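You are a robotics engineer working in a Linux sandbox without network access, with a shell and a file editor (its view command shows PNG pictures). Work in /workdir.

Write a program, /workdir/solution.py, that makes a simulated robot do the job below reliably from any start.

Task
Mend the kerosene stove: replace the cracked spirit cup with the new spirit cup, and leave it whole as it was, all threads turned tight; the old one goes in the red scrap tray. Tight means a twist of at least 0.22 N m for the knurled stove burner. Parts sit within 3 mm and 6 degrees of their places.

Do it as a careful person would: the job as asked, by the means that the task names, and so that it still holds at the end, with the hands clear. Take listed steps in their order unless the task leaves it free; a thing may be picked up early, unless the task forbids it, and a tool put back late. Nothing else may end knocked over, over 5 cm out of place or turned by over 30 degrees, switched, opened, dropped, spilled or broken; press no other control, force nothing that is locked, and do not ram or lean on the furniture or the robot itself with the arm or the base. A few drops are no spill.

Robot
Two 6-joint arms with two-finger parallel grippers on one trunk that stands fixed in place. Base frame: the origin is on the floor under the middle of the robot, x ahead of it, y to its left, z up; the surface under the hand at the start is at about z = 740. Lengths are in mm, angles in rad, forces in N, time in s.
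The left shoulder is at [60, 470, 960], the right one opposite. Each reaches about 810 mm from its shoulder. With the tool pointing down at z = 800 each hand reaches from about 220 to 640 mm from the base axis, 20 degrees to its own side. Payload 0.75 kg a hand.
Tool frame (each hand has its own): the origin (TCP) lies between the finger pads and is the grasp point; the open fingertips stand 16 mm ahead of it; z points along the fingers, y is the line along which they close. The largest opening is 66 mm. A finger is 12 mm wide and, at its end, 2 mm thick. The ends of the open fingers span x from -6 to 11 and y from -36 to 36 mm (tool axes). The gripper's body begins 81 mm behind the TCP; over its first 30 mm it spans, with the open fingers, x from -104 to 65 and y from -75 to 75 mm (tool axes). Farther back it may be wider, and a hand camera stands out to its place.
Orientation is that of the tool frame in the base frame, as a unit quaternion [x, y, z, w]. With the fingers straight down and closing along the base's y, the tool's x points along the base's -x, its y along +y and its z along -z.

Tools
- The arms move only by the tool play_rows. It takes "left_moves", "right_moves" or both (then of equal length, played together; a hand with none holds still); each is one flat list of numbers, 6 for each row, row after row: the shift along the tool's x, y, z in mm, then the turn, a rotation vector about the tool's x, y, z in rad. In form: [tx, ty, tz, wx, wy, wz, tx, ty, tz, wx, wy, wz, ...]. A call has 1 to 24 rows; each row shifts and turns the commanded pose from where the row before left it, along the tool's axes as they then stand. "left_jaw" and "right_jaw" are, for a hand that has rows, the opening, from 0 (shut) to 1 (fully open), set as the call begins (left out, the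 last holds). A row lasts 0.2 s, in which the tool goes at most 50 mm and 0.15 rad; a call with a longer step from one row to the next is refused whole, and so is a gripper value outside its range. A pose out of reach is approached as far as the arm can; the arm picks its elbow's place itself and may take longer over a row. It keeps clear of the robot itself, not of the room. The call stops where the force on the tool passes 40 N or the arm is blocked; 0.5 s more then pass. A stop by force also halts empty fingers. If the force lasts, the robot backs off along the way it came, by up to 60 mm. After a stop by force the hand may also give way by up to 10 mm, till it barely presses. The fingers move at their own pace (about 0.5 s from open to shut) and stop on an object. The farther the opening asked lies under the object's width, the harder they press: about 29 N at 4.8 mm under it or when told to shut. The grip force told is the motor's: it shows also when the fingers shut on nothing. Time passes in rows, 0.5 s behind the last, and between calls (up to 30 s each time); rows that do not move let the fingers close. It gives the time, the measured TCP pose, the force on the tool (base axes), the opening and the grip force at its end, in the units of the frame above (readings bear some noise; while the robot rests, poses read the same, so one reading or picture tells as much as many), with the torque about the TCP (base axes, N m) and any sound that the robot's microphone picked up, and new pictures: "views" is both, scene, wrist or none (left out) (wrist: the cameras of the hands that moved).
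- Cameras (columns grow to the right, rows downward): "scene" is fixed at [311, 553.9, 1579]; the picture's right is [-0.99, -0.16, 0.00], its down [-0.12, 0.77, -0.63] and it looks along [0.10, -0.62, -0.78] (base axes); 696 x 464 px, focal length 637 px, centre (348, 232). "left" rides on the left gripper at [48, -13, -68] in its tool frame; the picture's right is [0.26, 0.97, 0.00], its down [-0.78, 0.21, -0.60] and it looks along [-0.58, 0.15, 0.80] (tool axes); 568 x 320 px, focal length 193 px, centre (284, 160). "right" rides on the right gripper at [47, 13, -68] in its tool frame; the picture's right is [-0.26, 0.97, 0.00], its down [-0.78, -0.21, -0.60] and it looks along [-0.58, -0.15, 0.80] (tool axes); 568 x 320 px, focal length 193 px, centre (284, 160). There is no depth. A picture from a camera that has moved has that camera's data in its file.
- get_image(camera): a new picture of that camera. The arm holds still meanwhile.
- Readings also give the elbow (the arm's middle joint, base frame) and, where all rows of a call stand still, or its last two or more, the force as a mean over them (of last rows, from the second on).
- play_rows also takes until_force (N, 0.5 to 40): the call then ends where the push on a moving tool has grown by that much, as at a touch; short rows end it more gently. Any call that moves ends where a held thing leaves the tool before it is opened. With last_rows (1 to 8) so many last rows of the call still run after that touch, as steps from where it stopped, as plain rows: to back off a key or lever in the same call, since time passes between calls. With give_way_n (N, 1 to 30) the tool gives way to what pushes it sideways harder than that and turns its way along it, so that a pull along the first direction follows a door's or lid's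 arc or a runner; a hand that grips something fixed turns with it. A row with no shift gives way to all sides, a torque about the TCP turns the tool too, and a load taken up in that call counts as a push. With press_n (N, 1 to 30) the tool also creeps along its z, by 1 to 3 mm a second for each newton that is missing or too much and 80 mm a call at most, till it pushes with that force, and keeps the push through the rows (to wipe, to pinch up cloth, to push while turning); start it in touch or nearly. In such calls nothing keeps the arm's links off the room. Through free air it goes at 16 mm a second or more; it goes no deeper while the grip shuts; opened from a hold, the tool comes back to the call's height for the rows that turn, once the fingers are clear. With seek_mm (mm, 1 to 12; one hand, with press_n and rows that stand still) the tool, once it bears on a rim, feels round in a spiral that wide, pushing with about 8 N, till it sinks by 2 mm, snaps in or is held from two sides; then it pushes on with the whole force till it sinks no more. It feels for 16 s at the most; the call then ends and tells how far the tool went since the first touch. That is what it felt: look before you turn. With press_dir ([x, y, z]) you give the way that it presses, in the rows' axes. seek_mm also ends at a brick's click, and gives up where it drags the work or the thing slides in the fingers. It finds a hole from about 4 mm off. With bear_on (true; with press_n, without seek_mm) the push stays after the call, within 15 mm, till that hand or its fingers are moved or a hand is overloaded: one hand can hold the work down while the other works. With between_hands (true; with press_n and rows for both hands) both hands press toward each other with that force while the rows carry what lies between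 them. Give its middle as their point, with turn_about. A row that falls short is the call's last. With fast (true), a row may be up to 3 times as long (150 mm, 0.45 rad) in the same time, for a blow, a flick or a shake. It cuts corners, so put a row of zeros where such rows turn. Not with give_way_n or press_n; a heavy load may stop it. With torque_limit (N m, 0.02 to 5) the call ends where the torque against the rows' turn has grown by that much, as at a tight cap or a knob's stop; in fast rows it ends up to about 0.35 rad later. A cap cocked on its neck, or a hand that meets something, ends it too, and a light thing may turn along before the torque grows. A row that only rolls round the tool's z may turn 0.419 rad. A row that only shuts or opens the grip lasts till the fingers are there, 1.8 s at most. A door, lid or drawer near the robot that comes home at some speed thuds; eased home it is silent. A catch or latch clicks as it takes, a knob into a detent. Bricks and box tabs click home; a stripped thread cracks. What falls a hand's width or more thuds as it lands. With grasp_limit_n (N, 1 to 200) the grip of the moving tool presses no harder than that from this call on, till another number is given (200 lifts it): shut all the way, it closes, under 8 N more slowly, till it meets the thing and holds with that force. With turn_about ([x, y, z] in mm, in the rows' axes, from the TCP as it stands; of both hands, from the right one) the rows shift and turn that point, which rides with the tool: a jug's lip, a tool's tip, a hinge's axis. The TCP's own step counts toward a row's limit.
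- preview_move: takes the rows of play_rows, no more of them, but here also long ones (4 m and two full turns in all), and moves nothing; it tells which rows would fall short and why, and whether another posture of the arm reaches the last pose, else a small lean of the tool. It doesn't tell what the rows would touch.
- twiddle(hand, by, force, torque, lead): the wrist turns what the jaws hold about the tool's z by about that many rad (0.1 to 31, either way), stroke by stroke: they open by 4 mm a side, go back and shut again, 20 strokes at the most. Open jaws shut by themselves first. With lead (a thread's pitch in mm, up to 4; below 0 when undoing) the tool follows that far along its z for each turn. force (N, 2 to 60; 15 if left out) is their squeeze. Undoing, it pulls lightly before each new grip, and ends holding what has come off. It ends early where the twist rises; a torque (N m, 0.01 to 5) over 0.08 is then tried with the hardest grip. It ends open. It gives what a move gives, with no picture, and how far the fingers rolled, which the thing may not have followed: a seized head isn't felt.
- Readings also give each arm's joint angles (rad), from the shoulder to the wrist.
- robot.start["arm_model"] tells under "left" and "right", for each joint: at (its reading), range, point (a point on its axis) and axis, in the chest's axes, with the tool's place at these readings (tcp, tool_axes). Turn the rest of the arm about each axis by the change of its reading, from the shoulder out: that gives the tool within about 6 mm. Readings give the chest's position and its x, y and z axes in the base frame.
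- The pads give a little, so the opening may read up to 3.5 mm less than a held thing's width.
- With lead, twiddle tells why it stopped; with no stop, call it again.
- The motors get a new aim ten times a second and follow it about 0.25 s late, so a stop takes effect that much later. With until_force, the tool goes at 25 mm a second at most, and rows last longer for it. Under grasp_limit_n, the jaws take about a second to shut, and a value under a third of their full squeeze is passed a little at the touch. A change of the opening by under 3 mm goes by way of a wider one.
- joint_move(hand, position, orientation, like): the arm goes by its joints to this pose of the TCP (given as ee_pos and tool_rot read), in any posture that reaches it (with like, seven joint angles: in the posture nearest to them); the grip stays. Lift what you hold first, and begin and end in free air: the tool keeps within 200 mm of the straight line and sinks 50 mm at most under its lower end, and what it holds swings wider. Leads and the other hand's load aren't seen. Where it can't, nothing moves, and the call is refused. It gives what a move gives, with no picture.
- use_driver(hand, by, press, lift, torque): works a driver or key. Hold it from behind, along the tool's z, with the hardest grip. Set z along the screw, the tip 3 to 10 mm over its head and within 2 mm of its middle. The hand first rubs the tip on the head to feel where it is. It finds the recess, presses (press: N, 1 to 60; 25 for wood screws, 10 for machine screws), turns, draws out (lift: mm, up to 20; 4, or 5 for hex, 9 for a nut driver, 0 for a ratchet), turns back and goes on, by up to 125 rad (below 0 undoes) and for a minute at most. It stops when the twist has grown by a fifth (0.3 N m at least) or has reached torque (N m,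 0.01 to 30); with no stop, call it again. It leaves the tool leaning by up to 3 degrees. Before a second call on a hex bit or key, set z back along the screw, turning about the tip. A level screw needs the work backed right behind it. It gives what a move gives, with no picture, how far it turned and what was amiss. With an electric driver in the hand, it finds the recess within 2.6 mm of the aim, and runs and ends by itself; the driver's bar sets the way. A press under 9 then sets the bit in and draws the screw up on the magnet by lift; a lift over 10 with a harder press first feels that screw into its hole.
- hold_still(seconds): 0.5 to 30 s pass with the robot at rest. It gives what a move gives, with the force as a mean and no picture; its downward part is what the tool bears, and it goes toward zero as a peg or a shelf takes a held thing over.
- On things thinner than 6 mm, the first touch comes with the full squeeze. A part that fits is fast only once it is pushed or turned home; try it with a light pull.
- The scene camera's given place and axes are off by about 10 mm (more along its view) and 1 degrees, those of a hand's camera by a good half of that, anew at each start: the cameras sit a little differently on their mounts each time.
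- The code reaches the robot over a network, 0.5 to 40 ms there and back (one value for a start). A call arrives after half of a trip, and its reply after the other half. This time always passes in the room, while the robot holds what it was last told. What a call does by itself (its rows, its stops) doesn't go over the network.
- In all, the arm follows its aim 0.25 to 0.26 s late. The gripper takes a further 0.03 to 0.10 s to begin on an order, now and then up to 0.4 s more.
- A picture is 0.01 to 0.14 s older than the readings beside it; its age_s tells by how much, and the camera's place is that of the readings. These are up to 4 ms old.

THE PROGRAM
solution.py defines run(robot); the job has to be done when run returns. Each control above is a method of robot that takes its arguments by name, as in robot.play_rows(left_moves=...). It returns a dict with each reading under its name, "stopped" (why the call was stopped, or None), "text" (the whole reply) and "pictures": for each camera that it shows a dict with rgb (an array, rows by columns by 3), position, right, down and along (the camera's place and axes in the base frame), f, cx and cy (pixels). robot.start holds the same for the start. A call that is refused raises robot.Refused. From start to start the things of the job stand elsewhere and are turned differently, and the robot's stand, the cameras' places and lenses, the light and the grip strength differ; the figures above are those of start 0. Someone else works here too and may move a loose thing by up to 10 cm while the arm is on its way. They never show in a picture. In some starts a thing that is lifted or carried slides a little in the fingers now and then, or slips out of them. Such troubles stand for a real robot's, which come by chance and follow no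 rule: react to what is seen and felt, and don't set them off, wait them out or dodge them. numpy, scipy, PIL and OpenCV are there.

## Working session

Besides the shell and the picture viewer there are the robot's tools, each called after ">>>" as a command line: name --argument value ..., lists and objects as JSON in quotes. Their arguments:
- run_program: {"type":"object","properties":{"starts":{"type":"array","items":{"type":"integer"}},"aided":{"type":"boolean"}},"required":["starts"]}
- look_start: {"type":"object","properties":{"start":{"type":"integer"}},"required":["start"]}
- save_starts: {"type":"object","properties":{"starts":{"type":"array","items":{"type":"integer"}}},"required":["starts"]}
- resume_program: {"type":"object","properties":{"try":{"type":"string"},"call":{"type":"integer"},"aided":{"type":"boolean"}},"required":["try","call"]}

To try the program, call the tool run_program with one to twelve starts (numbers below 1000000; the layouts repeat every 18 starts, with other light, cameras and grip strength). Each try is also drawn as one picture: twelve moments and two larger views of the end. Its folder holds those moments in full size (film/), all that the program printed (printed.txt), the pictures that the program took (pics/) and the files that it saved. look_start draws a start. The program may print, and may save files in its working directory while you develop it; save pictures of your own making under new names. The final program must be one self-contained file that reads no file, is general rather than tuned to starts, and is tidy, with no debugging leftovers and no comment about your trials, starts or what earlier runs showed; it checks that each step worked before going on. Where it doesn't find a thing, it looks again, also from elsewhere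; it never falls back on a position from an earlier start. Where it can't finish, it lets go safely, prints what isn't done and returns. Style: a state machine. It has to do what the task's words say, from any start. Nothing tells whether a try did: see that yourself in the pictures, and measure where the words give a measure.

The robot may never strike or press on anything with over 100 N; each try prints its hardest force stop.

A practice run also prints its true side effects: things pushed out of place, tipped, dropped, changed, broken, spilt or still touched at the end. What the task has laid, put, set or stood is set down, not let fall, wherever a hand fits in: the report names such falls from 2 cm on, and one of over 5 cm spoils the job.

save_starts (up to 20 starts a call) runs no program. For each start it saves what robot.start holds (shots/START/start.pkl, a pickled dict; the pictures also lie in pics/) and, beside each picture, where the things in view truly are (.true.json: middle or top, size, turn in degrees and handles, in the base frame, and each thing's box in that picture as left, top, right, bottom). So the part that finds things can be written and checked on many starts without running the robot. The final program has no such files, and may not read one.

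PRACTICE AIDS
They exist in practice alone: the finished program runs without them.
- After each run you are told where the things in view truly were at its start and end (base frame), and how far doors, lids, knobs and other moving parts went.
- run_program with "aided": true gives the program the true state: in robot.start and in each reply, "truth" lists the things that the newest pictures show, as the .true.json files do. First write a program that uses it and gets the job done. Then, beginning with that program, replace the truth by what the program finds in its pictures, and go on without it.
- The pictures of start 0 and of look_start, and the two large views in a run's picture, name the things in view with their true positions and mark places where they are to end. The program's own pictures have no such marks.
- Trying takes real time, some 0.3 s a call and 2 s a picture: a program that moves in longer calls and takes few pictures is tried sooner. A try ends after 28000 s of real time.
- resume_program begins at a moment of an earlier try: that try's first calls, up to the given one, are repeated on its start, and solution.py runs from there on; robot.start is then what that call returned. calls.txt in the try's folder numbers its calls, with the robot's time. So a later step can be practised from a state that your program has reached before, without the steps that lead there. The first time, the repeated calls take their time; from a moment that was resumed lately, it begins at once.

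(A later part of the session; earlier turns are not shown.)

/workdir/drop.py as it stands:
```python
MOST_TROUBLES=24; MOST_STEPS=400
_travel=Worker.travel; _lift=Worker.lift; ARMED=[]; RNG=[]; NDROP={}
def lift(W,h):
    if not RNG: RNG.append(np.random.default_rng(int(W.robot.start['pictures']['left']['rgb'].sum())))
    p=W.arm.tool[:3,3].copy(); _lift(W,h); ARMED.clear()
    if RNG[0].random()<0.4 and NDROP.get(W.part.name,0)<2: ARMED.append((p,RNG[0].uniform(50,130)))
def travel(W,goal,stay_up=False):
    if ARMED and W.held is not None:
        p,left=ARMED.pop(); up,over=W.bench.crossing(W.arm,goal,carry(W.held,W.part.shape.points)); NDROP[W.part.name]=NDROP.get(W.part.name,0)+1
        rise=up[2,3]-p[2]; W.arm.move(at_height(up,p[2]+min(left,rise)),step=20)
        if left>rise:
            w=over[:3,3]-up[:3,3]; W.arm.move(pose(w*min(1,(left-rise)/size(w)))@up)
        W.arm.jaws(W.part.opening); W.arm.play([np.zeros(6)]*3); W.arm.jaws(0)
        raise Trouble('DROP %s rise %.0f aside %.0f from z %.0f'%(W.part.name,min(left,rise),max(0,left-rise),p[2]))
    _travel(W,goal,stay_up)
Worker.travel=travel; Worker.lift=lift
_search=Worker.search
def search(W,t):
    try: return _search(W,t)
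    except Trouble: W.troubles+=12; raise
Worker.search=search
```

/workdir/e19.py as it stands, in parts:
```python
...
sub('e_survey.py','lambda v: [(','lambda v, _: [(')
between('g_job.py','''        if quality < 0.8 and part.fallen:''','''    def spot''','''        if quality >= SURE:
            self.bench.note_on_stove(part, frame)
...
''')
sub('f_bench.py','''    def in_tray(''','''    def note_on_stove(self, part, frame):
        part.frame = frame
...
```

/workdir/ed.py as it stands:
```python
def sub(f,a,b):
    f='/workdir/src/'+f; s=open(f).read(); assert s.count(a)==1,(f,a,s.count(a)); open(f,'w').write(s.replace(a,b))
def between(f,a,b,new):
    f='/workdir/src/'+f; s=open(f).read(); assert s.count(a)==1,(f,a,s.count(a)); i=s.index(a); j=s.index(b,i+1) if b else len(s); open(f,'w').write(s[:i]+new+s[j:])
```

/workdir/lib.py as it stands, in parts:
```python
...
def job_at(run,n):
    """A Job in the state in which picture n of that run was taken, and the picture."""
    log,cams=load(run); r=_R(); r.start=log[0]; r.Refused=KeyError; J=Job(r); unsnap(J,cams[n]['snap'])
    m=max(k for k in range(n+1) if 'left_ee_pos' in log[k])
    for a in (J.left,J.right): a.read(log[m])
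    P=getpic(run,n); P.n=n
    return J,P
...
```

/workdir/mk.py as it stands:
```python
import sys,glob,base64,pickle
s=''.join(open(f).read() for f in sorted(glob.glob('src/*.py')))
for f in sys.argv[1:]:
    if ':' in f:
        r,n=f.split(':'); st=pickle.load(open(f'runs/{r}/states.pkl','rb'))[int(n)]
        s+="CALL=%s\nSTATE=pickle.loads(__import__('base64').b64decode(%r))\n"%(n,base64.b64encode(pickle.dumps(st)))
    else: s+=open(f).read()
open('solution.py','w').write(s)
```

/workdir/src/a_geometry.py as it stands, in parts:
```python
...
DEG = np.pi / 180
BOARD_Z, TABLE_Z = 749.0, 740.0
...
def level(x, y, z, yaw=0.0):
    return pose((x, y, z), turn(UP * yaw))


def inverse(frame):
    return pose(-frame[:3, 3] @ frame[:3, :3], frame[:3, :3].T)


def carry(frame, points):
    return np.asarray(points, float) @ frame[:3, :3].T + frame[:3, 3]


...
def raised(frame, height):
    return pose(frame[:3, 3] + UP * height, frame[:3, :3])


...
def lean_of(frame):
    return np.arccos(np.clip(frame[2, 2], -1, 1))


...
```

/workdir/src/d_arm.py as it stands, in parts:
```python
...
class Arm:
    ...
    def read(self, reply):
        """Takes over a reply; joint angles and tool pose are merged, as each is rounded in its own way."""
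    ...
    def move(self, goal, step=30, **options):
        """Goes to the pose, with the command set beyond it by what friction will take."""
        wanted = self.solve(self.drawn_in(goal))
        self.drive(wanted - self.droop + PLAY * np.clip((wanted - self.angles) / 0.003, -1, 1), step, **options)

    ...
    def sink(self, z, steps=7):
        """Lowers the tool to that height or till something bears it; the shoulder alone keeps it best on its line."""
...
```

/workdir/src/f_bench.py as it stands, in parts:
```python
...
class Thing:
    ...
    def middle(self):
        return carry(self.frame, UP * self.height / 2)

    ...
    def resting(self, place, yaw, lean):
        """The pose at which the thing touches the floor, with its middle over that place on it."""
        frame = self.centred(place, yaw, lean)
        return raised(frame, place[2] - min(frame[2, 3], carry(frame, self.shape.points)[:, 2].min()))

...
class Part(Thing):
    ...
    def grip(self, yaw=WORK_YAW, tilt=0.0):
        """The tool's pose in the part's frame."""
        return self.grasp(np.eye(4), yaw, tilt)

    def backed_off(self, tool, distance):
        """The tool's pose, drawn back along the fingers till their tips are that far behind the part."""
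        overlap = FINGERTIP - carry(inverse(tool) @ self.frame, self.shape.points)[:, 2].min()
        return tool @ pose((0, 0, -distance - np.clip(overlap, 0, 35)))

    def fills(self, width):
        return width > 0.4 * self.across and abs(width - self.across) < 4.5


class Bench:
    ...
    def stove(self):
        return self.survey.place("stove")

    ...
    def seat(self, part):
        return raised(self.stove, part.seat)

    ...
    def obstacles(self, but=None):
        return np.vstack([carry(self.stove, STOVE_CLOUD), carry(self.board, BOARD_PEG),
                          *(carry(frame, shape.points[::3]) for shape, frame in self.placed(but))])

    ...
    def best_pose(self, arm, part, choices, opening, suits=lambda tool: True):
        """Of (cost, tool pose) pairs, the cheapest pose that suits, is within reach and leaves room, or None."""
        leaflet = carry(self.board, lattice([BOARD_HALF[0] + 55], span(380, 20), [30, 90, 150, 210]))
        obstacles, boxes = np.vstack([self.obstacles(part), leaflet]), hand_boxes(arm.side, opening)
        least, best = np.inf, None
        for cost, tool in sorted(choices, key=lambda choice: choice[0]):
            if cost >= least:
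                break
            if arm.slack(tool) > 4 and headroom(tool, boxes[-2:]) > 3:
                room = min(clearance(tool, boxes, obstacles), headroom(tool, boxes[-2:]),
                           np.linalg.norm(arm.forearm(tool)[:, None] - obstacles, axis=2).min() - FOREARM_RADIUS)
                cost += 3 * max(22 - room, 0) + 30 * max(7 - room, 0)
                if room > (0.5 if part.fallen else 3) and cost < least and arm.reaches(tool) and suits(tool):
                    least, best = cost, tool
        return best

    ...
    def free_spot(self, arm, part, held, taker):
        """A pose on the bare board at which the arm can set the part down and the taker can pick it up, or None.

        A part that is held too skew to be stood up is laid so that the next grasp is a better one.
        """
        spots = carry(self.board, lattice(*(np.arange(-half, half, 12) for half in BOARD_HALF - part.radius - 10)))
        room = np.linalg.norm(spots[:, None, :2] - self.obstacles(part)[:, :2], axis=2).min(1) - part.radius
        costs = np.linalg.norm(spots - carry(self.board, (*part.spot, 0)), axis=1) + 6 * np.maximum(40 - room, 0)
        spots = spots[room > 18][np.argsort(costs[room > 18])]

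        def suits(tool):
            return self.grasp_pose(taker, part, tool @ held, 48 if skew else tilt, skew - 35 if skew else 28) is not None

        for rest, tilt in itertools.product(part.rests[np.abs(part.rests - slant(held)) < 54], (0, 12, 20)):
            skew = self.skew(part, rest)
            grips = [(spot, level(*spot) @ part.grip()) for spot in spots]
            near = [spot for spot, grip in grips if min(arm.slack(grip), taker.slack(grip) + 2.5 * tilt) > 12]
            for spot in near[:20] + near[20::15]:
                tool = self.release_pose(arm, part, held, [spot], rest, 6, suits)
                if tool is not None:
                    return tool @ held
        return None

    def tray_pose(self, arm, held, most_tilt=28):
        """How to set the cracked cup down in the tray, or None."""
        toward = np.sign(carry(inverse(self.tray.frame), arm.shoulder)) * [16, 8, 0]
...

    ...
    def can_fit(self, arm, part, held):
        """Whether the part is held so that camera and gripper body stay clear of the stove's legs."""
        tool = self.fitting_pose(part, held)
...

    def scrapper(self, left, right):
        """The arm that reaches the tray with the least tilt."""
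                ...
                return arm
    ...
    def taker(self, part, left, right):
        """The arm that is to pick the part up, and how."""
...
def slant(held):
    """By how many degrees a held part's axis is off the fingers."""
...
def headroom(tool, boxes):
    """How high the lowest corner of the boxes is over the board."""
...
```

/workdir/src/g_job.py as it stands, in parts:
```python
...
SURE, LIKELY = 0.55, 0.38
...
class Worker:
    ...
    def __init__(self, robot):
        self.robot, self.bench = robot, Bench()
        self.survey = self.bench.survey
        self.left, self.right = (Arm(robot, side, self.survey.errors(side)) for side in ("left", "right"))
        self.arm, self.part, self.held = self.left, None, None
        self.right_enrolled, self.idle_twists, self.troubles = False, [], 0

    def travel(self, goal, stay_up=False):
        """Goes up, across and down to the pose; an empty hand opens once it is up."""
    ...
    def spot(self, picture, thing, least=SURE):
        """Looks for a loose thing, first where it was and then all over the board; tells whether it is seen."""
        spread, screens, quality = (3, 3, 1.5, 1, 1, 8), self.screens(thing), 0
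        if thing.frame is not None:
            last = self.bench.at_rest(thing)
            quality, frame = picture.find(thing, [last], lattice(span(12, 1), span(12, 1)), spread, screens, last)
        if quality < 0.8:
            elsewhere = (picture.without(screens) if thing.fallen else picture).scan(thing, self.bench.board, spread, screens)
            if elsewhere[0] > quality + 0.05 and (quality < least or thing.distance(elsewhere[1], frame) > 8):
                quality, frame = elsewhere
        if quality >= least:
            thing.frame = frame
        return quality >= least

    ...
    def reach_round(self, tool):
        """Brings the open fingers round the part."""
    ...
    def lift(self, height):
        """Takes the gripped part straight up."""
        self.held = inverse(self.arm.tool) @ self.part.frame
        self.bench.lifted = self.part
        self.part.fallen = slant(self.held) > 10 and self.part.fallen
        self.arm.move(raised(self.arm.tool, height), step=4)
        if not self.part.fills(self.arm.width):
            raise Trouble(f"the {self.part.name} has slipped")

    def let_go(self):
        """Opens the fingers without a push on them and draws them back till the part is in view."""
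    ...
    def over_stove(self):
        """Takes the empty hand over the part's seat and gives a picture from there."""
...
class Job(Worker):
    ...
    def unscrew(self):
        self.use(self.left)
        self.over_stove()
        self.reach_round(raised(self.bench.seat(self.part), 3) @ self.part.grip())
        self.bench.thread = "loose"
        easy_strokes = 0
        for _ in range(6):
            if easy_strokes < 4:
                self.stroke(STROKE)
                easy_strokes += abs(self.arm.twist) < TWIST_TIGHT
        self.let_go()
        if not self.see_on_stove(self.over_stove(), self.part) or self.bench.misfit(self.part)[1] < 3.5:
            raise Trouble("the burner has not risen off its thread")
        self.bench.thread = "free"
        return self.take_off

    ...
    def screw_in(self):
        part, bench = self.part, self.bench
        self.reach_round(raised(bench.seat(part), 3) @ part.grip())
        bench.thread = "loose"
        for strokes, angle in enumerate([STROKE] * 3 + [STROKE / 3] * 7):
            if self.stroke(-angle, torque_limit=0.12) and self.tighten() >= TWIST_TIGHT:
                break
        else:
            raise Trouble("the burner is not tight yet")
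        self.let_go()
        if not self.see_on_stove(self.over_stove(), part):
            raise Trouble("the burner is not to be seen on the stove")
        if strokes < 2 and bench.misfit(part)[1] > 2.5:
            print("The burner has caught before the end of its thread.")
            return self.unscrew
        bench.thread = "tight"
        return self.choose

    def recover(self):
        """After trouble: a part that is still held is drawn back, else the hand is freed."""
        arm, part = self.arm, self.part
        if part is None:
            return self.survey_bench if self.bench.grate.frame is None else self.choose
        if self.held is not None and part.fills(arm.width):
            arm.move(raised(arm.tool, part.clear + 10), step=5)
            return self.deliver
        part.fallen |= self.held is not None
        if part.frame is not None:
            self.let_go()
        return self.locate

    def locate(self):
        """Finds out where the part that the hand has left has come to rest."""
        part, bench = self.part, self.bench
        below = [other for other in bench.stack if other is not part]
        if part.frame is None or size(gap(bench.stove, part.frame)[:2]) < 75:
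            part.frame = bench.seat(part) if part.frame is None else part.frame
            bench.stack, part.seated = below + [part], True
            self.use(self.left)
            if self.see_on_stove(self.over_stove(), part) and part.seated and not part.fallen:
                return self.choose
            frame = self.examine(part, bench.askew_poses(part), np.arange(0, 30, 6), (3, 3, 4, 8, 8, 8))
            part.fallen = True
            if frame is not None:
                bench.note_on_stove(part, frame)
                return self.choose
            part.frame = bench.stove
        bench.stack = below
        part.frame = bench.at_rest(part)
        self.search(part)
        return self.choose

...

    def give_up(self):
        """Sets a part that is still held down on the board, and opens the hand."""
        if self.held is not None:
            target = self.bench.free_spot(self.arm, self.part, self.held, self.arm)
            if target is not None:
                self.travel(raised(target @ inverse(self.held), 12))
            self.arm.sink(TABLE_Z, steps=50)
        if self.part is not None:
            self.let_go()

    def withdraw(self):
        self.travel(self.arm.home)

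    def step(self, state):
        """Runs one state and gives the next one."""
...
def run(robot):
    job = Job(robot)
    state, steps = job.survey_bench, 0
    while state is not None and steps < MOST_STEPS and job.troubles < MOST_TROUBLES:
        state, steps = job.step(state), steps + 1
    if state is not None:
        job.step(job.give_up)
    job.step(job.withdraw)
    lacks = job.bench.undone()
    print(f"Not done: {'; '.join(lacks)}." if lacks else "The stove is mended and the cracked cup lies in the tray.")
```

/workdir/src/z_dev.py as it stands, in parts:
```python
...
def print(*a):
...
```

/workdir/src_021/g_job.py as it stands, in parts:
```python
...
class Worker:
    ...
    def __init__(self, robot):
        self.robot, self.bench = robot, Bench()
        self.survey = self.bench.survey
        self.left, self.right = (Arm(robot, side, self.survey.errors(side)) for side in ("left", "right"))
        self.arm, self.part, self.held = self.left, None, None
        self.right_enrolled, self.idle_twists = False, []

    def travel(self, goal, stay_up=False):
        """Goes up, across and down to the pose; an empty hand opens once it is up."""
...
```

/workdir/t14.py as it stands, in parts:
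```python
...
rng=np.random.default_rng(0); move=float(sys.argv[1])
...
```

```bash
cd /workdir && cat > e20.py <<'E'
from ed import *
sub('g_job.py','''        if quality < 0.8:
            elsewhere''','''        if quality < 0.8 and (least < SURE or not thing.fallen):
            elsewhere''')
sub('g_job.py','''        self.reach_round(raised(bench.seat(part), 3) @ part.grip())
        bench.thread''','''        self.over_stove()
        self.reach_round(raised(bench.seat(part), 3) @ part.grip())
        bench.thread''')
sub('g_job.py','''            arm.move(raised(arm.tool, part.clear + 10), step=5)
            return self.deliver
''','''            arm.move(raised(arm.tool, part.clear + 10), step=5)
            self.setbacks += 1
            return self.deliver if self.setbacks < 4 else self.unload
''')
sub('g_job.py','''        self.bench.lifted = self.part
''','''        self.bench.lifted, self.setbacks = self.part, 0
''')
sub('g_job.py','''        self.right_enrolled, self.idle_twists, self.troubles = False, [], 0
''','''        self.right_enrolled, self.idle_twists = False, []
        self.troubles, self.setbacks = 0, 0
''')
between('g_job.py','''    def give_up''','''    def withdraw''','')
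sub('g_job.py','''    def locate(self):''','''    def unload(self):
        """Sets the held part down by feel, when nothing else has worked with this grip on it."""
        target = self.bench.free_spot(self.arm, self.part, self.held, self.arm)
        if target is not None and self.setbacks < 6:
            self.travel(raised(target @ inverse(self.held), 20))
        self.arm.sink(TABLE_Z, steps=50)
        self.let_go()
        self.part.fallen = True
        return self.locate

    def locate(self):''')
sub('g_job.py','''    if state is not None:
        job.step(job.give_up)
''','''    if job.held is not None:
        job.step(job.unload if job.part.fills(job.arm.width) else job.let_go)
''')
sub('g_job.py','''    def withdraw(self):
''','''    def withdraw(self):
        if self.part is not None and self.arm.width < self.part.opening - 2:
            self.let_go()
''')
sub('g_job.py','''        if part.frame is not None:
            self.let_go()
        return self.locate''','''        self.let_go()
        return self.locate''')
sub('f_bench.py','''        overlap = FINGERTIP - carry(inverse(tool) @ self.frame, self.shape.points)[:, 2].min()
''','''        frame = np.eye(4) if self.frame is None else self.frame
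        overlap = FINGERTIP - carry(inverse(tool) @ frame, self.shape.points)[:, 2].min()
''')
sub('g_job.py','''        job.step(job.unload if job.part.fills(job.arm.width) else job.let_go)
''','''        job.step(job.unload)
''')
sub('g_job.py','    if job.held is not None:','    if job.held is not None and job.part.fills(job.arm.width):')
E
python3 e20.py; python3 - <<'E'
s=open('/workdir/drop.py').read()
s=s.replace("if RNG[0].random()<0.4 and NDROP.get(W.part.name,0)<2: ARMED.append((p,RNG[0].uniform(50,130)))","if RNG[0].random()<(0.6 if p[2]>820 or W.part is W.bench.burner else 0.1) and NDROP.get(W.part.name,0)<2: ARMED.append((p,RNG[0].uniform(35,100)))")
s=s.replace("if left>rise:","left=left if 'cap' in W.part.name and RNG[0].random()<.25 else min(left,rise)\n        if left>rise:").replace("MOST_TROUBLES=24","MOST_TROUBLES=30").replace("troubles+=12","troubles+=15")
open('/workdir/drop.py','w').write(s)
E
python3 t14.py 0 | cut -c1-160 | sed -n '1,4p;7p;15p'; cat > t18.py <<'E'
from lib import *
J,P=job_at('021_start14',170); B=J.bench; rng=np.random.default_rng(1); ln=lambda t:round(180-lean_of(t)/DEG)
B.burner.frame=level(290,220,749); B.stack=[]; B.old_cup.frame=B.tray.frame
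for p in B.mended[:-1]+[B.old_cup]:
    keep=p.frame
    for k in range(4):
        while 1:
            xy=B.stove[:2,3]+rng.uniform(-1,1,2)*[120,220]
            if np.linalg.norm(B.obstacles(p)[:,:2]-xy,axis=1).min()>p.radius+5: break
        r=rng.choice(p.rests[1:]); p.frame=p.resting((*xy,749),rng.uniform(-3,3),r*DEG); p.fallen=True; out=[]; t=time.time()
        try:
            for _ in range(6):
                a,tool=B.taker(p,J.left,J.right); h=inverse(tool)@p.frame; out.append(f'| {a.side} {ln(tool)} rel {slant(h):.0f}')
                if B.can_fit(a,p,h) or p is B.old_cup and B.tray_pose(a,h) is not None: break
                f=B.free_spot(a,p,h,B.scrapper(J.left,J.right) if p is B.old_cup else J.left)
                if f is None: out.append('NO ROOM'); break
                p.frame=f; out.append(f'-> {lean_of(f)/DEG:.0f} {p.middle[:2].round()}')
        except Trouble as e: out.append('!!! %s'%e)
        print(p.name,xy.round(),r,*out,'%.0fs'%(time.time()-t))
    p.frame=keep
E
python3 t18.py
```

```text
0 (404, 130) [343. -71.] [444. -60.] scrap right via [264.  73.] right 0 tool 0 cup 0 [0. 0.] | left 12 [264. 133.] left 0 1s
1 (454, 230) [316. 118.] [447.  47.] scrap left tool 0 cup 0 [0. 0.] | left 0 0s
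2 (454, 80) [ 318. -124.] [ 494. -110.] scrap right via [314.  47.] right 0 tool 0 cup 0 [0. 0.] | left 20 [314.  83.] left 0 1s
3 (454, 180) [302. -50.] [494. -10.] scrap left tool 20 cup 20 [0. 0.] | left 0 0s
6 (454, 80) [321.  -3.] [457. -90.] scrap right via [314.  83.] right 6 tool 6 cup 0 [0. 0.] | left 0 1s
14 (404, 80) [ 340. -136.] [ 444. -110.] scrap right via [264.  71.] right 0 tool 0 cup 0 [0. 0.] | right 0 [264.  71.] left 0 1s
new cup [317.  42.] 180 | left 42 rel 138 -> 96 [266.  84.] | left 42 rel 54 -> 90 [266.  84.] | left 48 rel 42 -> 6 [266.  84.] | left 0 rel 6 0s
new cup [465. -12.] 90 !!! no hand gets at the new cup 0s
new cup [520. 287.] 90 | left 20 rel 110 -> 90 [266.  84.] | left 42 rel 48 -> 6 [266.  84.] | left 0 rel 6 0s
new cup [351. -65.] 180 | left 42 rel 138 -> 96 [266.  84.] | left 42 rel 54 -> 90 [266.  84.] | left 48 rel 42 -> 6 [266.  84.] | left 0 rel 6 0s
burner [294.  97.] 180 | left 48 rel 132 -> 90 [295. 210.] | left 42 rel 48 -> 0 [295. 210.] | left 0 rel 0 0s
burner [427. -21.] 90 | right 12 rel 102 -> 63 [272.  66.] | left 28 rel 35 -> 0 [295. 210.] | left 0 rel 0 0s
burner [481. 165.] 180 | left 42 rel 138 -> 90 [295. 210.] | left 48 rel 42 -> 0 [295. 210.] | left 0 rel 0 0s
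burner [304. 240.] 180 | left 48 rel 132 -> 90 [295. 210.] | left 42 rel 48 -> 0 [295. 210.] | left 0 rel 0 0s
wind collar [439. 181.] 90 | left 28 rel 118 -> 90 [269. 389.] | left 42 rel 48 -> 0 [269. 389.] | left 0 rel 0 0s
wind collar [478. 288.] 180 | left 28 rel 152 -> 180 [269. 389.] | left 42 rel 138 -> 90 [269. 389.] | left 48 rel 42 -> 0 [269. 389.] | left 0 rel 0 1s
wind collar [290. 160.] 90 | left 42 rel 48 -> 6 [269. 389.] | left 0 rel 6 0s
wind collar [497. 155.] 180 | left 28 rel 152 -> 180 [269. 389.] | left 42 rel 138 -> 90 [269. 389.] | left 48 rel 42 -> 0 [269. 389.] | left 0 rel 0 1s
inner cap [375.   4.] 90 !!! no hand gets at the inner cap 0s
inner cap [310. 143.] 180 | left 42 rel 138 -> 96 [348. 263.] | left 28 rel 68 -> 90 [360. 251.] | left 42 rel 48 -> 6 [360. 251.] | left 0 rel 6 1s
inner cap [459. 152.] 90 !!! no hand gets at the inner cap 0s
inner cap [332. 302.] 90 | left 20 rel 70 -> 90 [360. 251.] | left 42 rel 48 -> 6 [360. 251.] | left 0 rel 6 0s
outer cap [346. 200.] 90 | left 28 rel 118 -> 96 [486. 283.] | left 48 rel 48 -> 6 [438. 247.] | left 0 rel 6 3s
outer cap [425. 234.] 180 | left 42 rel 138 -> 96 [271. 138.] | left 42 rel 54 -> 90 [438. 247.] | left 28 rel 62 -> 90 [438. 247.] | left 42 rel 48 -> 6 [438. 247.] | left 0 rel 6 1s
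outer cap [333. -11.] 90 | right 42 rel 48 -> 6 [284.  66.] | left 0 rel 6 0s
outer cap [470. 212.] 90 | left 48 rel 42 -> 6 [438. 247.] | left 0 rel 6 0s
cracked cup [303.  79.] 180 | right 12 rel 168 0s
cracked cup [355. 202.] 90 | left 42 rel 132 -> 90 [266.  72.] | right 48 rel 138 0s
cracked cup [320. 289.] 90 | left 42 rel 132 -> 90 [266.  72.] | right 42 rel 132 0s
cracked cup [379. -34.] 90 | right 28 rel 118 0s
```

```bash
cd /workdir && python3 - <<'E'
from ed import *
sub('f_bench.py','headroom(tool, boxes[-2:]),\n','headroom(tool, boxes[-2:]) + 10,\n')
sub('f_bench.py','slant(held)) < 54','slant(held)) < 56')
E
python3 t18.py | cut -c1-170 | head -20; python3 mk.py drop.py
```

```text
new cup [317.  42.] 180 | left 42 rel 138 -> 96 [266.  84.] | left 42 rel 54 -> 90 [266.  84.] | left 48 rel 42 -> 0 [266.  84.] | left 0 rel 0 1s
new cup [465. -12.] 90 !!! no hand gets at the new cup 0s
new cup [520. 287.] 90 | left 20 rel 110 -> 90 [266.  84.] | left 42 rel 48 -> 6 [266.  84.] | left 0 rel 6 0s
new cup [351. -65.] 180 | left 42 rel 138 -> 96 [266.  84.] | left 42 rel 54 -> 90 [266.  84.] | left 48 rel 42 -> 0 [266.  84.] | left 0 rel 0 0s
burner [294.  97.] 180 | left 48 rel 132 -> 90 [295. 210.] | left 42 rel 48 -> 0 [295. 210.] | left 0 rel 0 0s
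burner [427. -21.] 90 | right 12 rel 102 -> 63 [272.  66.] | left 28 rel 35 -> 0 [295. 210.] | left 0 rel 0 0s
burner [481. 165.] 180 | left 42 rel 138 -> 90 [295. 210.] | left 48 rel 42 -> 0 [295. 210.] | left 0 rel 0 0s
burner [304. 240.] 180 | left 48 rel 132 -> 90 [295. 210.] | left 42 rel 48 -> 0 [295. 210.] | left 0 rel 0 0s
wind collar [439. 181.] 90 | left 28 rel 118 -> 90 [269. 389.] | left 42 rel 48 -> 0 [269. 389.] | left 0 rel 0 0s
wind collar [478. 288.] 180 | left 28 rel 152 -> 180 [269. 389.] | left 48 rel 132 -> 90 [269. 389.] | left 48 rel 42 -> 0 [269. 389.] | left 0 rel 0 1s
wind collar [290. 160.] 90 | left 42 rel 48 -> 6 [269. 389.] | left 0 rel 6 0s
wind collar [497. 155.] 180 | left 28 rel 152 -> 180 [269. 389.] | left 48 rel 132 -> 90 [269. 389.] | left 48 rel 42 -> 0 [269. 389.] | left 0 rel 0 1s
inner cap [375.   4.] 90 !!! no hand gets at the inner cap 0s
inner cap [310. 143.] 180 | left 48 rel 132 -> 90 [348. 263.] | left 28 rel 62 -> 90 [360. 251.] | left 42 rel 48 -> 6 [360. 251.] | left 0 rel 6 1s
inner cap [459. 152.] 90 !!! no hand gets at the inner cap 0s
inner cap [332. 302.] 90 | left 20 rel 70 -> 90 [360. 251.] | left 42 rel 48 -> 6 [360. 251.] | left 0 rel 6 0s
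outer cap [346. 200.] 90 | left 28 rel 118 -> 96 [486. 283.] | left 48 rel 48 -> 6 [438. 247.] | left 0 rel 6 3s
outer cap [425. 234.] 180 | left 42 rel 138 -> 96 [271. 138.] | left 42 rel 54 -> 6 [438. 247.] | left 0 rel 6 1s
outer cap [333. -11.] 90 | right 42 rel 48 -> 0 [284.  66.] | left 0 rel 0 0s
outer cap [470. 212.] 90 | left 48 rel 42 -> 6 [438. 247.] | left 0 rel 6 0s
```

>>> run_program --starts '[3,6,7,10,13,16,19,20,23,14]' --aided true

```text
start 3: the program ran to its end; ended at 945 s after 573 calls; force stops 0; side effects: none; picture: runs/024_start3/film.png
truly, at the start (base frame, mm): new spirit cup middle [302.0, -50.0, 756.0], turned -7.0 degrees; steel wind collar middle [454.0, 180.0, 880.0], turned -90.0 degrees; perforated outer cap middle [454.0, 180.0, 886.0], turned -90.0 degrees; black pan grate middle [454.0, 180.0, 915.0], turned -90.0 degrees; knurled stove burner middle [454.0, 180.0, 859.0], turned -90.0 degrees; cracked spirit cup middle [454.0, 180.0, 840.0], turned -90.0 degrees; kero scrap top [494.0, -10.0, 753.0], turned -90.0 degrees; brass stove tank middle [459.0, 168.0, 833.0], turned -90.0 degrees; kerosene stove board middle [429.0, 180.0, 750.0], turned -90.0 degrees; red scrap tray middle [494.0, -10.0, 763.0], turned -90.0 degrees
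truly, at the end (base frame, mm): new spirit cup middle [448.0, 183.0, 840.0], turned -9.0 degrees; steel wind collar middle [447.0, 184.0, 880.0], turned -90.0 degrees; perforated outer cap middle [448.0, 184.0, 886.0], turned -89.0 degrees; black pan grate middle [446.0, 184.0, 915.0], turned -93.0 degrees; knurled stove burner middle [448.0, 184.0, 859.0], turned 150.0 degrees; cracked spirit cup middle [494.0, -7.0, 760.0], turned 154.0 degrees; kero scrap top [494.0, -10.0, 753.0], turned -90.0 degrees; teal pack towel middle [465.0, -562.0, 761.0], its own corners [[561.0, -481.0, 741.0], [536.0, -555.0, 741.0], [425.0, -664.0, 758.0], [482.0, -491.0, 747.0]], 22% lying open; brass stove tank middle [452.0, 172.0, 833.0], turned -91.0 degrees; kerosene stove board middle [429.0, 180.0, 750.0], turned -90.0 degrees

start 6: the program ran to its end; ended at 401 s after 185 calls; force stops 0; side effects: none; picture: runs/024_start6/film.png
truly, at the start (base frame, mm): new spirit cup middle [321.0, -3.0, 756.0], turned -9.0 degrees; steel wind collar middle [454.0, 80.0, 880.0], turned -90.0 degrees; perforated outer cap middle [454.0, 80.0, 886.0], turned -90.0 degrees; black pan grate middle [454.0, 80.0, 915.0], turned -90.0 degrees; knurled stove burner middle [454.0, 80.0, 859.0], turned -90.0 degrees; cracked spirit cup middle [454.0, 80.0, 840.0], turned -90.0 degrees; kero scrap top [457.0, -90.0, 753.0], turned 95.0 degrees; brass stove tank middle [458.0, 68.0, 833.0], turned -90.0 degrees; red scrap tray middle [457.0, -90.0, 763.0], turned 95.0 degrees; kerosene stove board middle [429.0, 80.0, 750.0], turned -90.0 degrees
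truly, at the end (base frame, mm): new spirit cup middle [321.0, -3.0, 756.0], turned -9.0 degrees; steel wind collar middle [454.0, 81.0, 880.0], turned -90.0 degrees; copper inner cap middle [454.0, 80.0, 886.0], turned -90.0 degrees; perforated outer cap middle [650.0, 252.0, 758.0], turned 169.0 degrees; black pan grate middle [453.0, 377.0, 757.0], turned -92.0 degrees; knurled stove burner middle [454.0, 81.0, 859.0], turned -90.0 degrees; cracked spirit cup middle [454.0, 81.0, 840.0], turned -90.0 degrees; kero scrap top [457.0, -90.0, 753.0], turned 95.0 degrees

start 7: the program ran to its end; ended at 1280 s after 779 calls; force stops 0; side effects: none; picture: runs/024_start7/film.png
truly, at the start (base frame, mm): new spirit cup middle [398.0, -14.0, 756.0], turned -115.0 degrees; steel wind collar middle [454.0, 130.0, 880.0], turned -90.0 degrees; perforated outer cap middle [454.0, 130.0, 886.0], turned -90.0 degrees; black pan grate middle [454.0, 130.0, 915.0], turned -90.0 degrees; knurled stove burner middle [454.0, 130.0, 859.0], turned -90.0 degrees; cracked spirit cup middle [454.0, 130.0, 840.0], turned -90.0 degrees; kero scrap top [494.0, -60.0, 753.0], turned -90.0 degrees; red scrap tray middle [494.0, -60.0, 763.0], turned -90.0 degrees; brass stove tank middle [459.0, 118.0, 833.0], turned -90.0 degrees; kerosene stove board middle [429.0, 130.0, 750.0], turned -90.0 degrees
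truly, at the end (base frame, mm): new spirit cup middle [444.0, 139.0, 840.0], turned -134.0 degrees; steel wind collar middle [443.0, 140.0, 880.0], turned -88.0 degrees; perforated outer cap middle [443.0, 140.0, 886.0], turned -88.0 degrees; black pan grate middle [444.0, 140.0, 915.0], turned -88.0 degrees; knurled stove burner middle [444.0, 140.0, 859.0], turned 60.0 degrees; cracked spirit cup middle [492.0, -57.0, 760.0], turned -19.0 degrees; kero scrap top [494.0, -60.0, 753.0], turned -90.0 degrees; teal pack towel middle [465.0, -612.0, 761.0], its own corners [[561.0, -531.0, 741.0], [536.0, -605.0, 741.0], [425.0, -714.0, 758.0], [482.0, -541.0, 747.0]], 22% lying open

start 10: the program ran to its end; ended at 661 s after 290 calls; force stops 0; side effects: none; picture: runs/024_start10/film.png
truly, at the start (base frame, mm): new spirit cup middle [292.0, -91.0, 756.0], turned 157.0 degrees; steel wind collar middle [404.0, 130.0, 880.0], turned -90.0 degrees; perforated outer cap middle [404.0, 130.0, 886.0], turned -90.0 degrees; black pan grate middle [404.0, 130.0, 915.0], turned -90.0 degrees; knurled stove burner middle [404.0, 130.0, 859.0], turned -90.0 degrees; cracked spirit cup middle [404.0, 130.0, 840.0], turned -90.0 degrees; kero scrap top [444.0, -60.0, 753.0], turned -90.0 degrees; red scrap tray middle [444.0, -60.0, 763.0], turned -90.0 degrees; brass stove tank middle [409.0, 118.0, 833.0], turned -90.0 degrees; kerosene stove board middle [379.0, 130.0, 750.0], turned -90.0 degrees
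truly, at the end (base frame, mm): new spirit cup middle [292.0, -91.0, 756.0], turned 157.0 degrees; perforated outer cap middle [453.0, 334.0, 765.0], turned 30.0 degrees; black pan grate middle [405.0, 424.0, 757.0], turned -90.0 degrees; cracked spirit cup middle [403.0, 132.0, 840.0], turned -89.0 degrees; teal pack towel middle [415.0, -612.0, 761.0], its own corners [[511.0, -531.0, 741.0], [486.0, -605.0, 741.0], [375.0, -714.0, 758.0], [432.0, -541.0, 747.0]], 22% lying open; brass stove tank middle [407.0, 120.0, 833.0], turned -89.0 degrees

start 13: the program ran to its end; ended at 1026 s after 629 calls; force stops 0; side effects: none; picture: runs/024_start13/film.png
truly, at the start (base frame, mm): steel wind collar middle [404.0, 230.0, 880.0], turned -90.0 degrees; perforated outer cap middle [404.0, 230.0, 886.0], turned -90.0 degrees; black pan grate middle [404.0, 230.0, 915.0], turned -90.0 degrees; knurled stove burner middle [404.0, 230.0, 859.0], turned -90.0 degrees; cracked spirit cup middle [404.0, 230.0, 840.0], turned -90.0 degrees; kero scrap top [444.0, 40.0, 753.0], turned -90.0 degrees; teal pack towel middle [415.0, -512.0, 761.0], its own corners [[511.0, -431.0, 741.0], [486.0, -505.0, 741.0], [375.0, -614.0, 758.0], [432.0, -441.0, 747.0]], 22% lying open; brass stove tank middle [409.0, 218.0, 833.0], turned -90.0 degrees; blue bandana middle [720.0, -518.0, 765.0], its own corners [[776.0, -478.0, 777.0], [863.0, -493.0, 748.0], [607.0, -496.0, 831.0], [591.0, -555.0, 740.0]], 21% lying open; kerosene stove board middle [379.0, 230.0, 750.0], turned -90.0 degrees; red hiking sock middle [481.0, -798.0, 743.0], its own corners (two of the hem, then the upper outer ends) [[349.0, -937.0, 746.0], [560.0, -840.0, 741.0],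 [570.0, -616.0, 742.0], [489.0, -616.0, 745.0]], the middle of its top edge [460.0, -812.0, 742.0], 100% lying open
truly, at the end (base frame, mm): new spirit cup middle [389.0, 241.0, 840.0], turned -169.0 degrees; steel wind collar middle [389.0, 241.0, 880.0], turned -90.0 degrees; copper inner cap middle [358.0, 395.0, 761.0], turned -90.0 degrees; perforated outer cap middle [436.0, 394.0, 765.0], turned -75.0 degrees; black pan grate middle [405.0, 526.0, 757.0], turned -90.0 degrees; knurled stove burner middle [389.0, 241.0, 859.0], turned 112.0 degrees; cracked spirit cup middle [443.0, 39.0, 760.0], turned -59.0 degrees; kero scrap top [444.0, 40.0, 753.0], turned -90.0 degrees; teal pack towel middle [415.0, -512.0, 761.0], its own corners [[511.0, -431.0, 741.0], [486.0, -505.0, 741.0], [375.0, -614.0, 758.0], [432.0, -441.0, 747.0]], 22% lying open; brass stove tank middle [394.0, 229.0, 833.0], turned -91.0 degrees; kerosene stove board middle [379.0, 230.0, 750.0], turned -90.0 degrees

start 16: the program ran to its end; ended at 606 s after 336 calls; force stops 0; side effects: none; picture: runs/024_start16/film.png
truly, at the start (base frame, mm): new spirit cup middle [366.0, -41.0, 756.0], turned -177.0 degrees; steel wind collar middle [454.0, 180.0, 880.0], turned -90.0 degrees; perforated outer cap middle [454.0, 180.0, 886.0], turned -90.0 degrees; black pan grate middle [454.0, 180.0, 915.0], turned -90.0 degrees; knurled stove burner middle [454.0, 180.0, 859.0], turned -90.0 degrees; cracked spirit cup middle [454.0, 180.0, 840.0], turned -90.0 degrees; kero scrap top [494.0, -10.0, 753.0], turned -90.0 degrees; brass stove tank middle [459.0, 168.0, 833.0], turned -90.0 degrees; red scrap tray middle [494.0, -10.0, 763.0], turned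 -90.0 degrees; kerosene stove board middle [429.0, 180.0, 750.0], turned -90.0 degrees
truly, at the end (base frame, mm): new spirit cup middle [366.0, -41.0, 756.0], turned -177.0 degrees; steel wind collar middle [451.0, 182.0, 880.0], turned -90.0 degrees; copper inner cap middle [442.0, 190.0, 890.0], turned -99.0 degrees; perforated outer cap middle [488.0, 341.0, 765.0], turned -75.0 degrees; black pan grate middle [454.0, 476.0, 757.0], turned -90.0 degrees; knurled stove burner middle [452.0, 181.0, 859.0], turned -90.0 degrees; cracked spirit cup middle [452.0, 181.0, 840.0], turned -90.0 degrees; kero scrap top [494.0, -10.0, 753.0], turned -90.0 degrees; teal pack towel middle [465.0, -562.0, 761.0], its own corners [[561.0, -481.0, 741.0], [536.0, -555.0, 741.0], [425.0, -664.0, 758.0], [482.0, -491.0, 747.0]], 22% lying open; brass stove tank middle [456.0, 169.0, 833.0], turned -90.0 degrees; kerosene stove board middle [429.0, 180.0, 750.0], turned -90.0 degrees

start 19: the program ran to its end; ended at 1076 s after 674 calls; force stops 0; side effects: none; picture: runs/024_start19/film.png
truly, at the start (base frame, mm): new spirit cup middle [316.0, 118.0, 756.0], turned 47.0 degrees; steel wind collar middle [454.0, 230.0, 880.0], turned -90.0 degrees; perforated outer cap middle [454.0, 230.0, 886.0], turned -90.0 degrees; black pan grate middle [454.0, 230.0, 915.0], turned -90.0 degrees; knurled stove burner middle [454.0, 230.0, 859.0], turned -90.0 degrees; cracked spirit cup middle [454.0, 230.0, 840.0], turned -90.0 degrees; kero scrap top [447.0, 47.0, 753.0], turned 86.0 degrees; red scrap tray middle [447.0, 47.0, 763.0], turned 86.0 degrees; brass stove tank middle [459.0, 218.0, 833.0], turned -90.0 degrees; kerosene stove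 board middle [429.0, 230.0, 750.0], turned -90.0 degrees
truly, at the end (base frame, mm): new spirit cup middle [447.0, 235.0, 840.0], turned 57.0 degrees; steel wind collar middle [446.0, 236.0, 880.0], turned -85.0 degrees; perforated outer cap middle [446.0, 236.0, 886.0], turned -78.0 degrees; black pan grate middle [445.0, 235.0, 915.0], turned -91.0 degrees; knurled stove burner middle [447.0, 235.0, 859.0], turned 134.0 degrees; cracked spirit cup middle [447.0, 47.0, 760.0], turned -90.0 degrees; kero scrap top [447.0, 47.0, 753.0], turned 86.0 degrees; teal pack towel middle [465.0, -512.0, 761.0], its own corners [[561.0, -431.0, 741.0], [536.0, -505.0, 741.0], [425.0, -614.0, 758.0], [482.0, -441.0, 747.0]], 22% lying open; brass stove tank middle [451.0, 223.0, 833.0], turned -91.0 degrees; kerosene stove board middle [429.0, 230.0, 750.0], turned -90.0 degrees

start 20: the program ran to its end; ended at 1254 s after 758 calls; force stops 0; side effects: none; picture: runs/024_start20/film.png
truly, at the start (base frame, mm): new spirit cup middle [318.0, -124.0, 756.0], turned -145.0 degrees; steel wind collar middle [454.0, 80.0, 880.0], turned -90.0 degrees; perforated outer cap middle [454.0, 80.0, 886.0], turned -90.0 degrees; black pan grate middle [454.0, 80.0, 915.0], turned -90.0 degrees; knurled stove burner middle [454.0, 80.0, 859.0], turned -90.0 degrees; cracked spirit cup middle [454.0, 80.0, 840.0], turned -90.0 degrees; kero scrap top [494.0, -110.0, 753.0], turned -90.0 degrees; brass stove tank middle [459.0, 68.0, 833.0], turned -90.0 degrees; red scrap tray middle [494.0, -110.0, 763.0], turned -90.0 degrees; kerosene stove board middle [429.0, 80.0, 750.0], turned -90.0 degrees
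truly, at the end (base frame, mm): new spirit cup middle [450.0, 84.0, 840.0], turned -94.0 degrees; steel wind collar middle [451.0, 84.0, 880.0], turned -147.0 degrees; perforated outer cap middle [451.0, 85.0, 886.0], turned -89.0 degrees; black pan grate middle [451.0, 83.0, 915.0], turned -89.0 degrees; knurled stove burner middle [450.0, 84.0, 859.0], turned 158.0 degrees; cracked spirit cup middle [497.0, -108.0, 760.0], turned -89.0 degrees; kero scrap top [494.0, -110.0, 753.0], turned -90.0 degrees; teal pack towel middle [465.0, -662.0, 761.0], its own corners [[561.0, -581.0, 741.0], [536.0, -655.0, 741.0], [425.0, -764.0, 758.0], [482.0, -591.0, 747.0]], 22% lying open

start 23: the program ran to its end; ended at 911 s after 540 calls; force stops 0; side effects: kero burner is still touched; picture: runs/024_start23/film.png
truly, at the start (base frame, mm): new spirit cup middle [283.0, 4.0, 756.0], turned -109.0 degrees; steel wind collar middle [404.0, 230.0, 880.0], turned -90.0 degrees; perforated outer cap middle [404.0, 230.0, 886.0], turned -90.0 degrees; black pan grate middle [404.0, 230.0, 915.0], turned -90.0 degrees; knurled stove burner middle [404.0, 230.0, 859.0], turned -90.0 degrees; cracked spirit cup middle [404.0, 230.0, 840.0], turned -90.0 degrees; kero scrap top [408.0, 64.0, 753.0], turned 7.0 degrees; red scrap tray middle [408.0, 64.0, 763.0], turned 7.0 degrees; brass stove tank middle [409.0, 218.0, 833.0], turned -90.0 degrees; kerosene stove board middle [379.0, 230.0, 750.0], turned -90.0 degrees
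truly, at the end (base frame, mm): new spirit cup middle [398.0, 237.0, 840.0], turned -107.0 degrees; steel wind collar middle [267.0, 521.0, 760.0], turned -89.0 degrees; copper inner cap middle [356.0, 400.0, 760.0], turned -75.0 degrees; perforated outer cap middle [485.0, 343.0, 767.0], turned -50.0 degrees; black pan grate middle [403.0, 526.0, 757.0], turned -91.0 degrees; knurled stove burner middle [93.0, 746.0, 911.0], turned 5.0 degrees; cracked spirit cup middle [412.0, 63.0, 760.0], turned -132.0 degrees; kero scrap top [408.0, 64.0, 753.0], turned 6.0 degrees; teal pack towel middle [415.0, -512.0, 761.0], its own corners [[511.0, -431.0, 741.0], [486.0, -505.0, 741.0], [375.0, -614.0, 758.0], [432.0, -441.0, 747.0]], 22% lying open

start 14: the program ran to its end; ended at 1016 s after 623 calls; force stops 0; side effects: kero burner is still touched; picture: runs/024_start14/film.png
truly, at the start (base frame, mm): new spirit cup middle [340.0, -136.0, 756.0], turned 95.0 degrees; steel wind collar middle [404.0, 80.0, 880.0], turned -90.0 degrees; perforated outer cap middle [404.0, 80.0, 886.0], turned -90.0 degrees; black pan grate middle [404.0, 80.0, 915.0], turned -90.0 degrees; knurled stove burner middle [404.0, 80.0, 859.0], turned -90.0 degrees; cracked spirit cup middle [404.0, 80.0, 840.0], turned -90.0 degrees; kero scrap top [444.0, -110.0, 753.0], turned -90.0 degrees; red scrap tray middle [444.0, -110.0, 763.0], turned -90.0 degrees; brass stove tank middle [409.0, 68.0, 833.0], turned -90.0 degrees; kerosene stove board middle [379.0, 80.0, 750.0], turned -90.0 degrees; kerosene stove leaflet middle [681.0, 17.0, 873.0], turned -85.0 degrees
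truly, at the end (base frame, mm): new spirit cup middle [401.0, 83.0, 840.0], turned -112.0 degrees; copper inner cap middle [245.0, 124.0, 761.0], turned 145.0 degrees; perforated outer cap middle [401.0, 240.0, 767.0], turned -13.0 degrees; knurled stove burner middle [215.0, 321.0, 889.0], turned -85.0 degrees; cracked spirit cup middle [445.0, -109.0, 760.0], turned -63.0 degrees; kero scrap top [444.0, -110.0, 753.0], turned -90.0 degrees; brass stove tank middle [406.0, 72.0, 833.0], turned -88.0 degrees; kerosene stove board middle [379.0, 80.0, 750.0], turned -90.0 degrees; teal pack towel middle [415.0, -662.0, 761.0], its own corners [[511.0, -581.0, 741.0], [486.0, -655.0, 741.0], [375.0, -764.0, 758.0], [432.0, -591.0, 747.0]], 22% lying open
```

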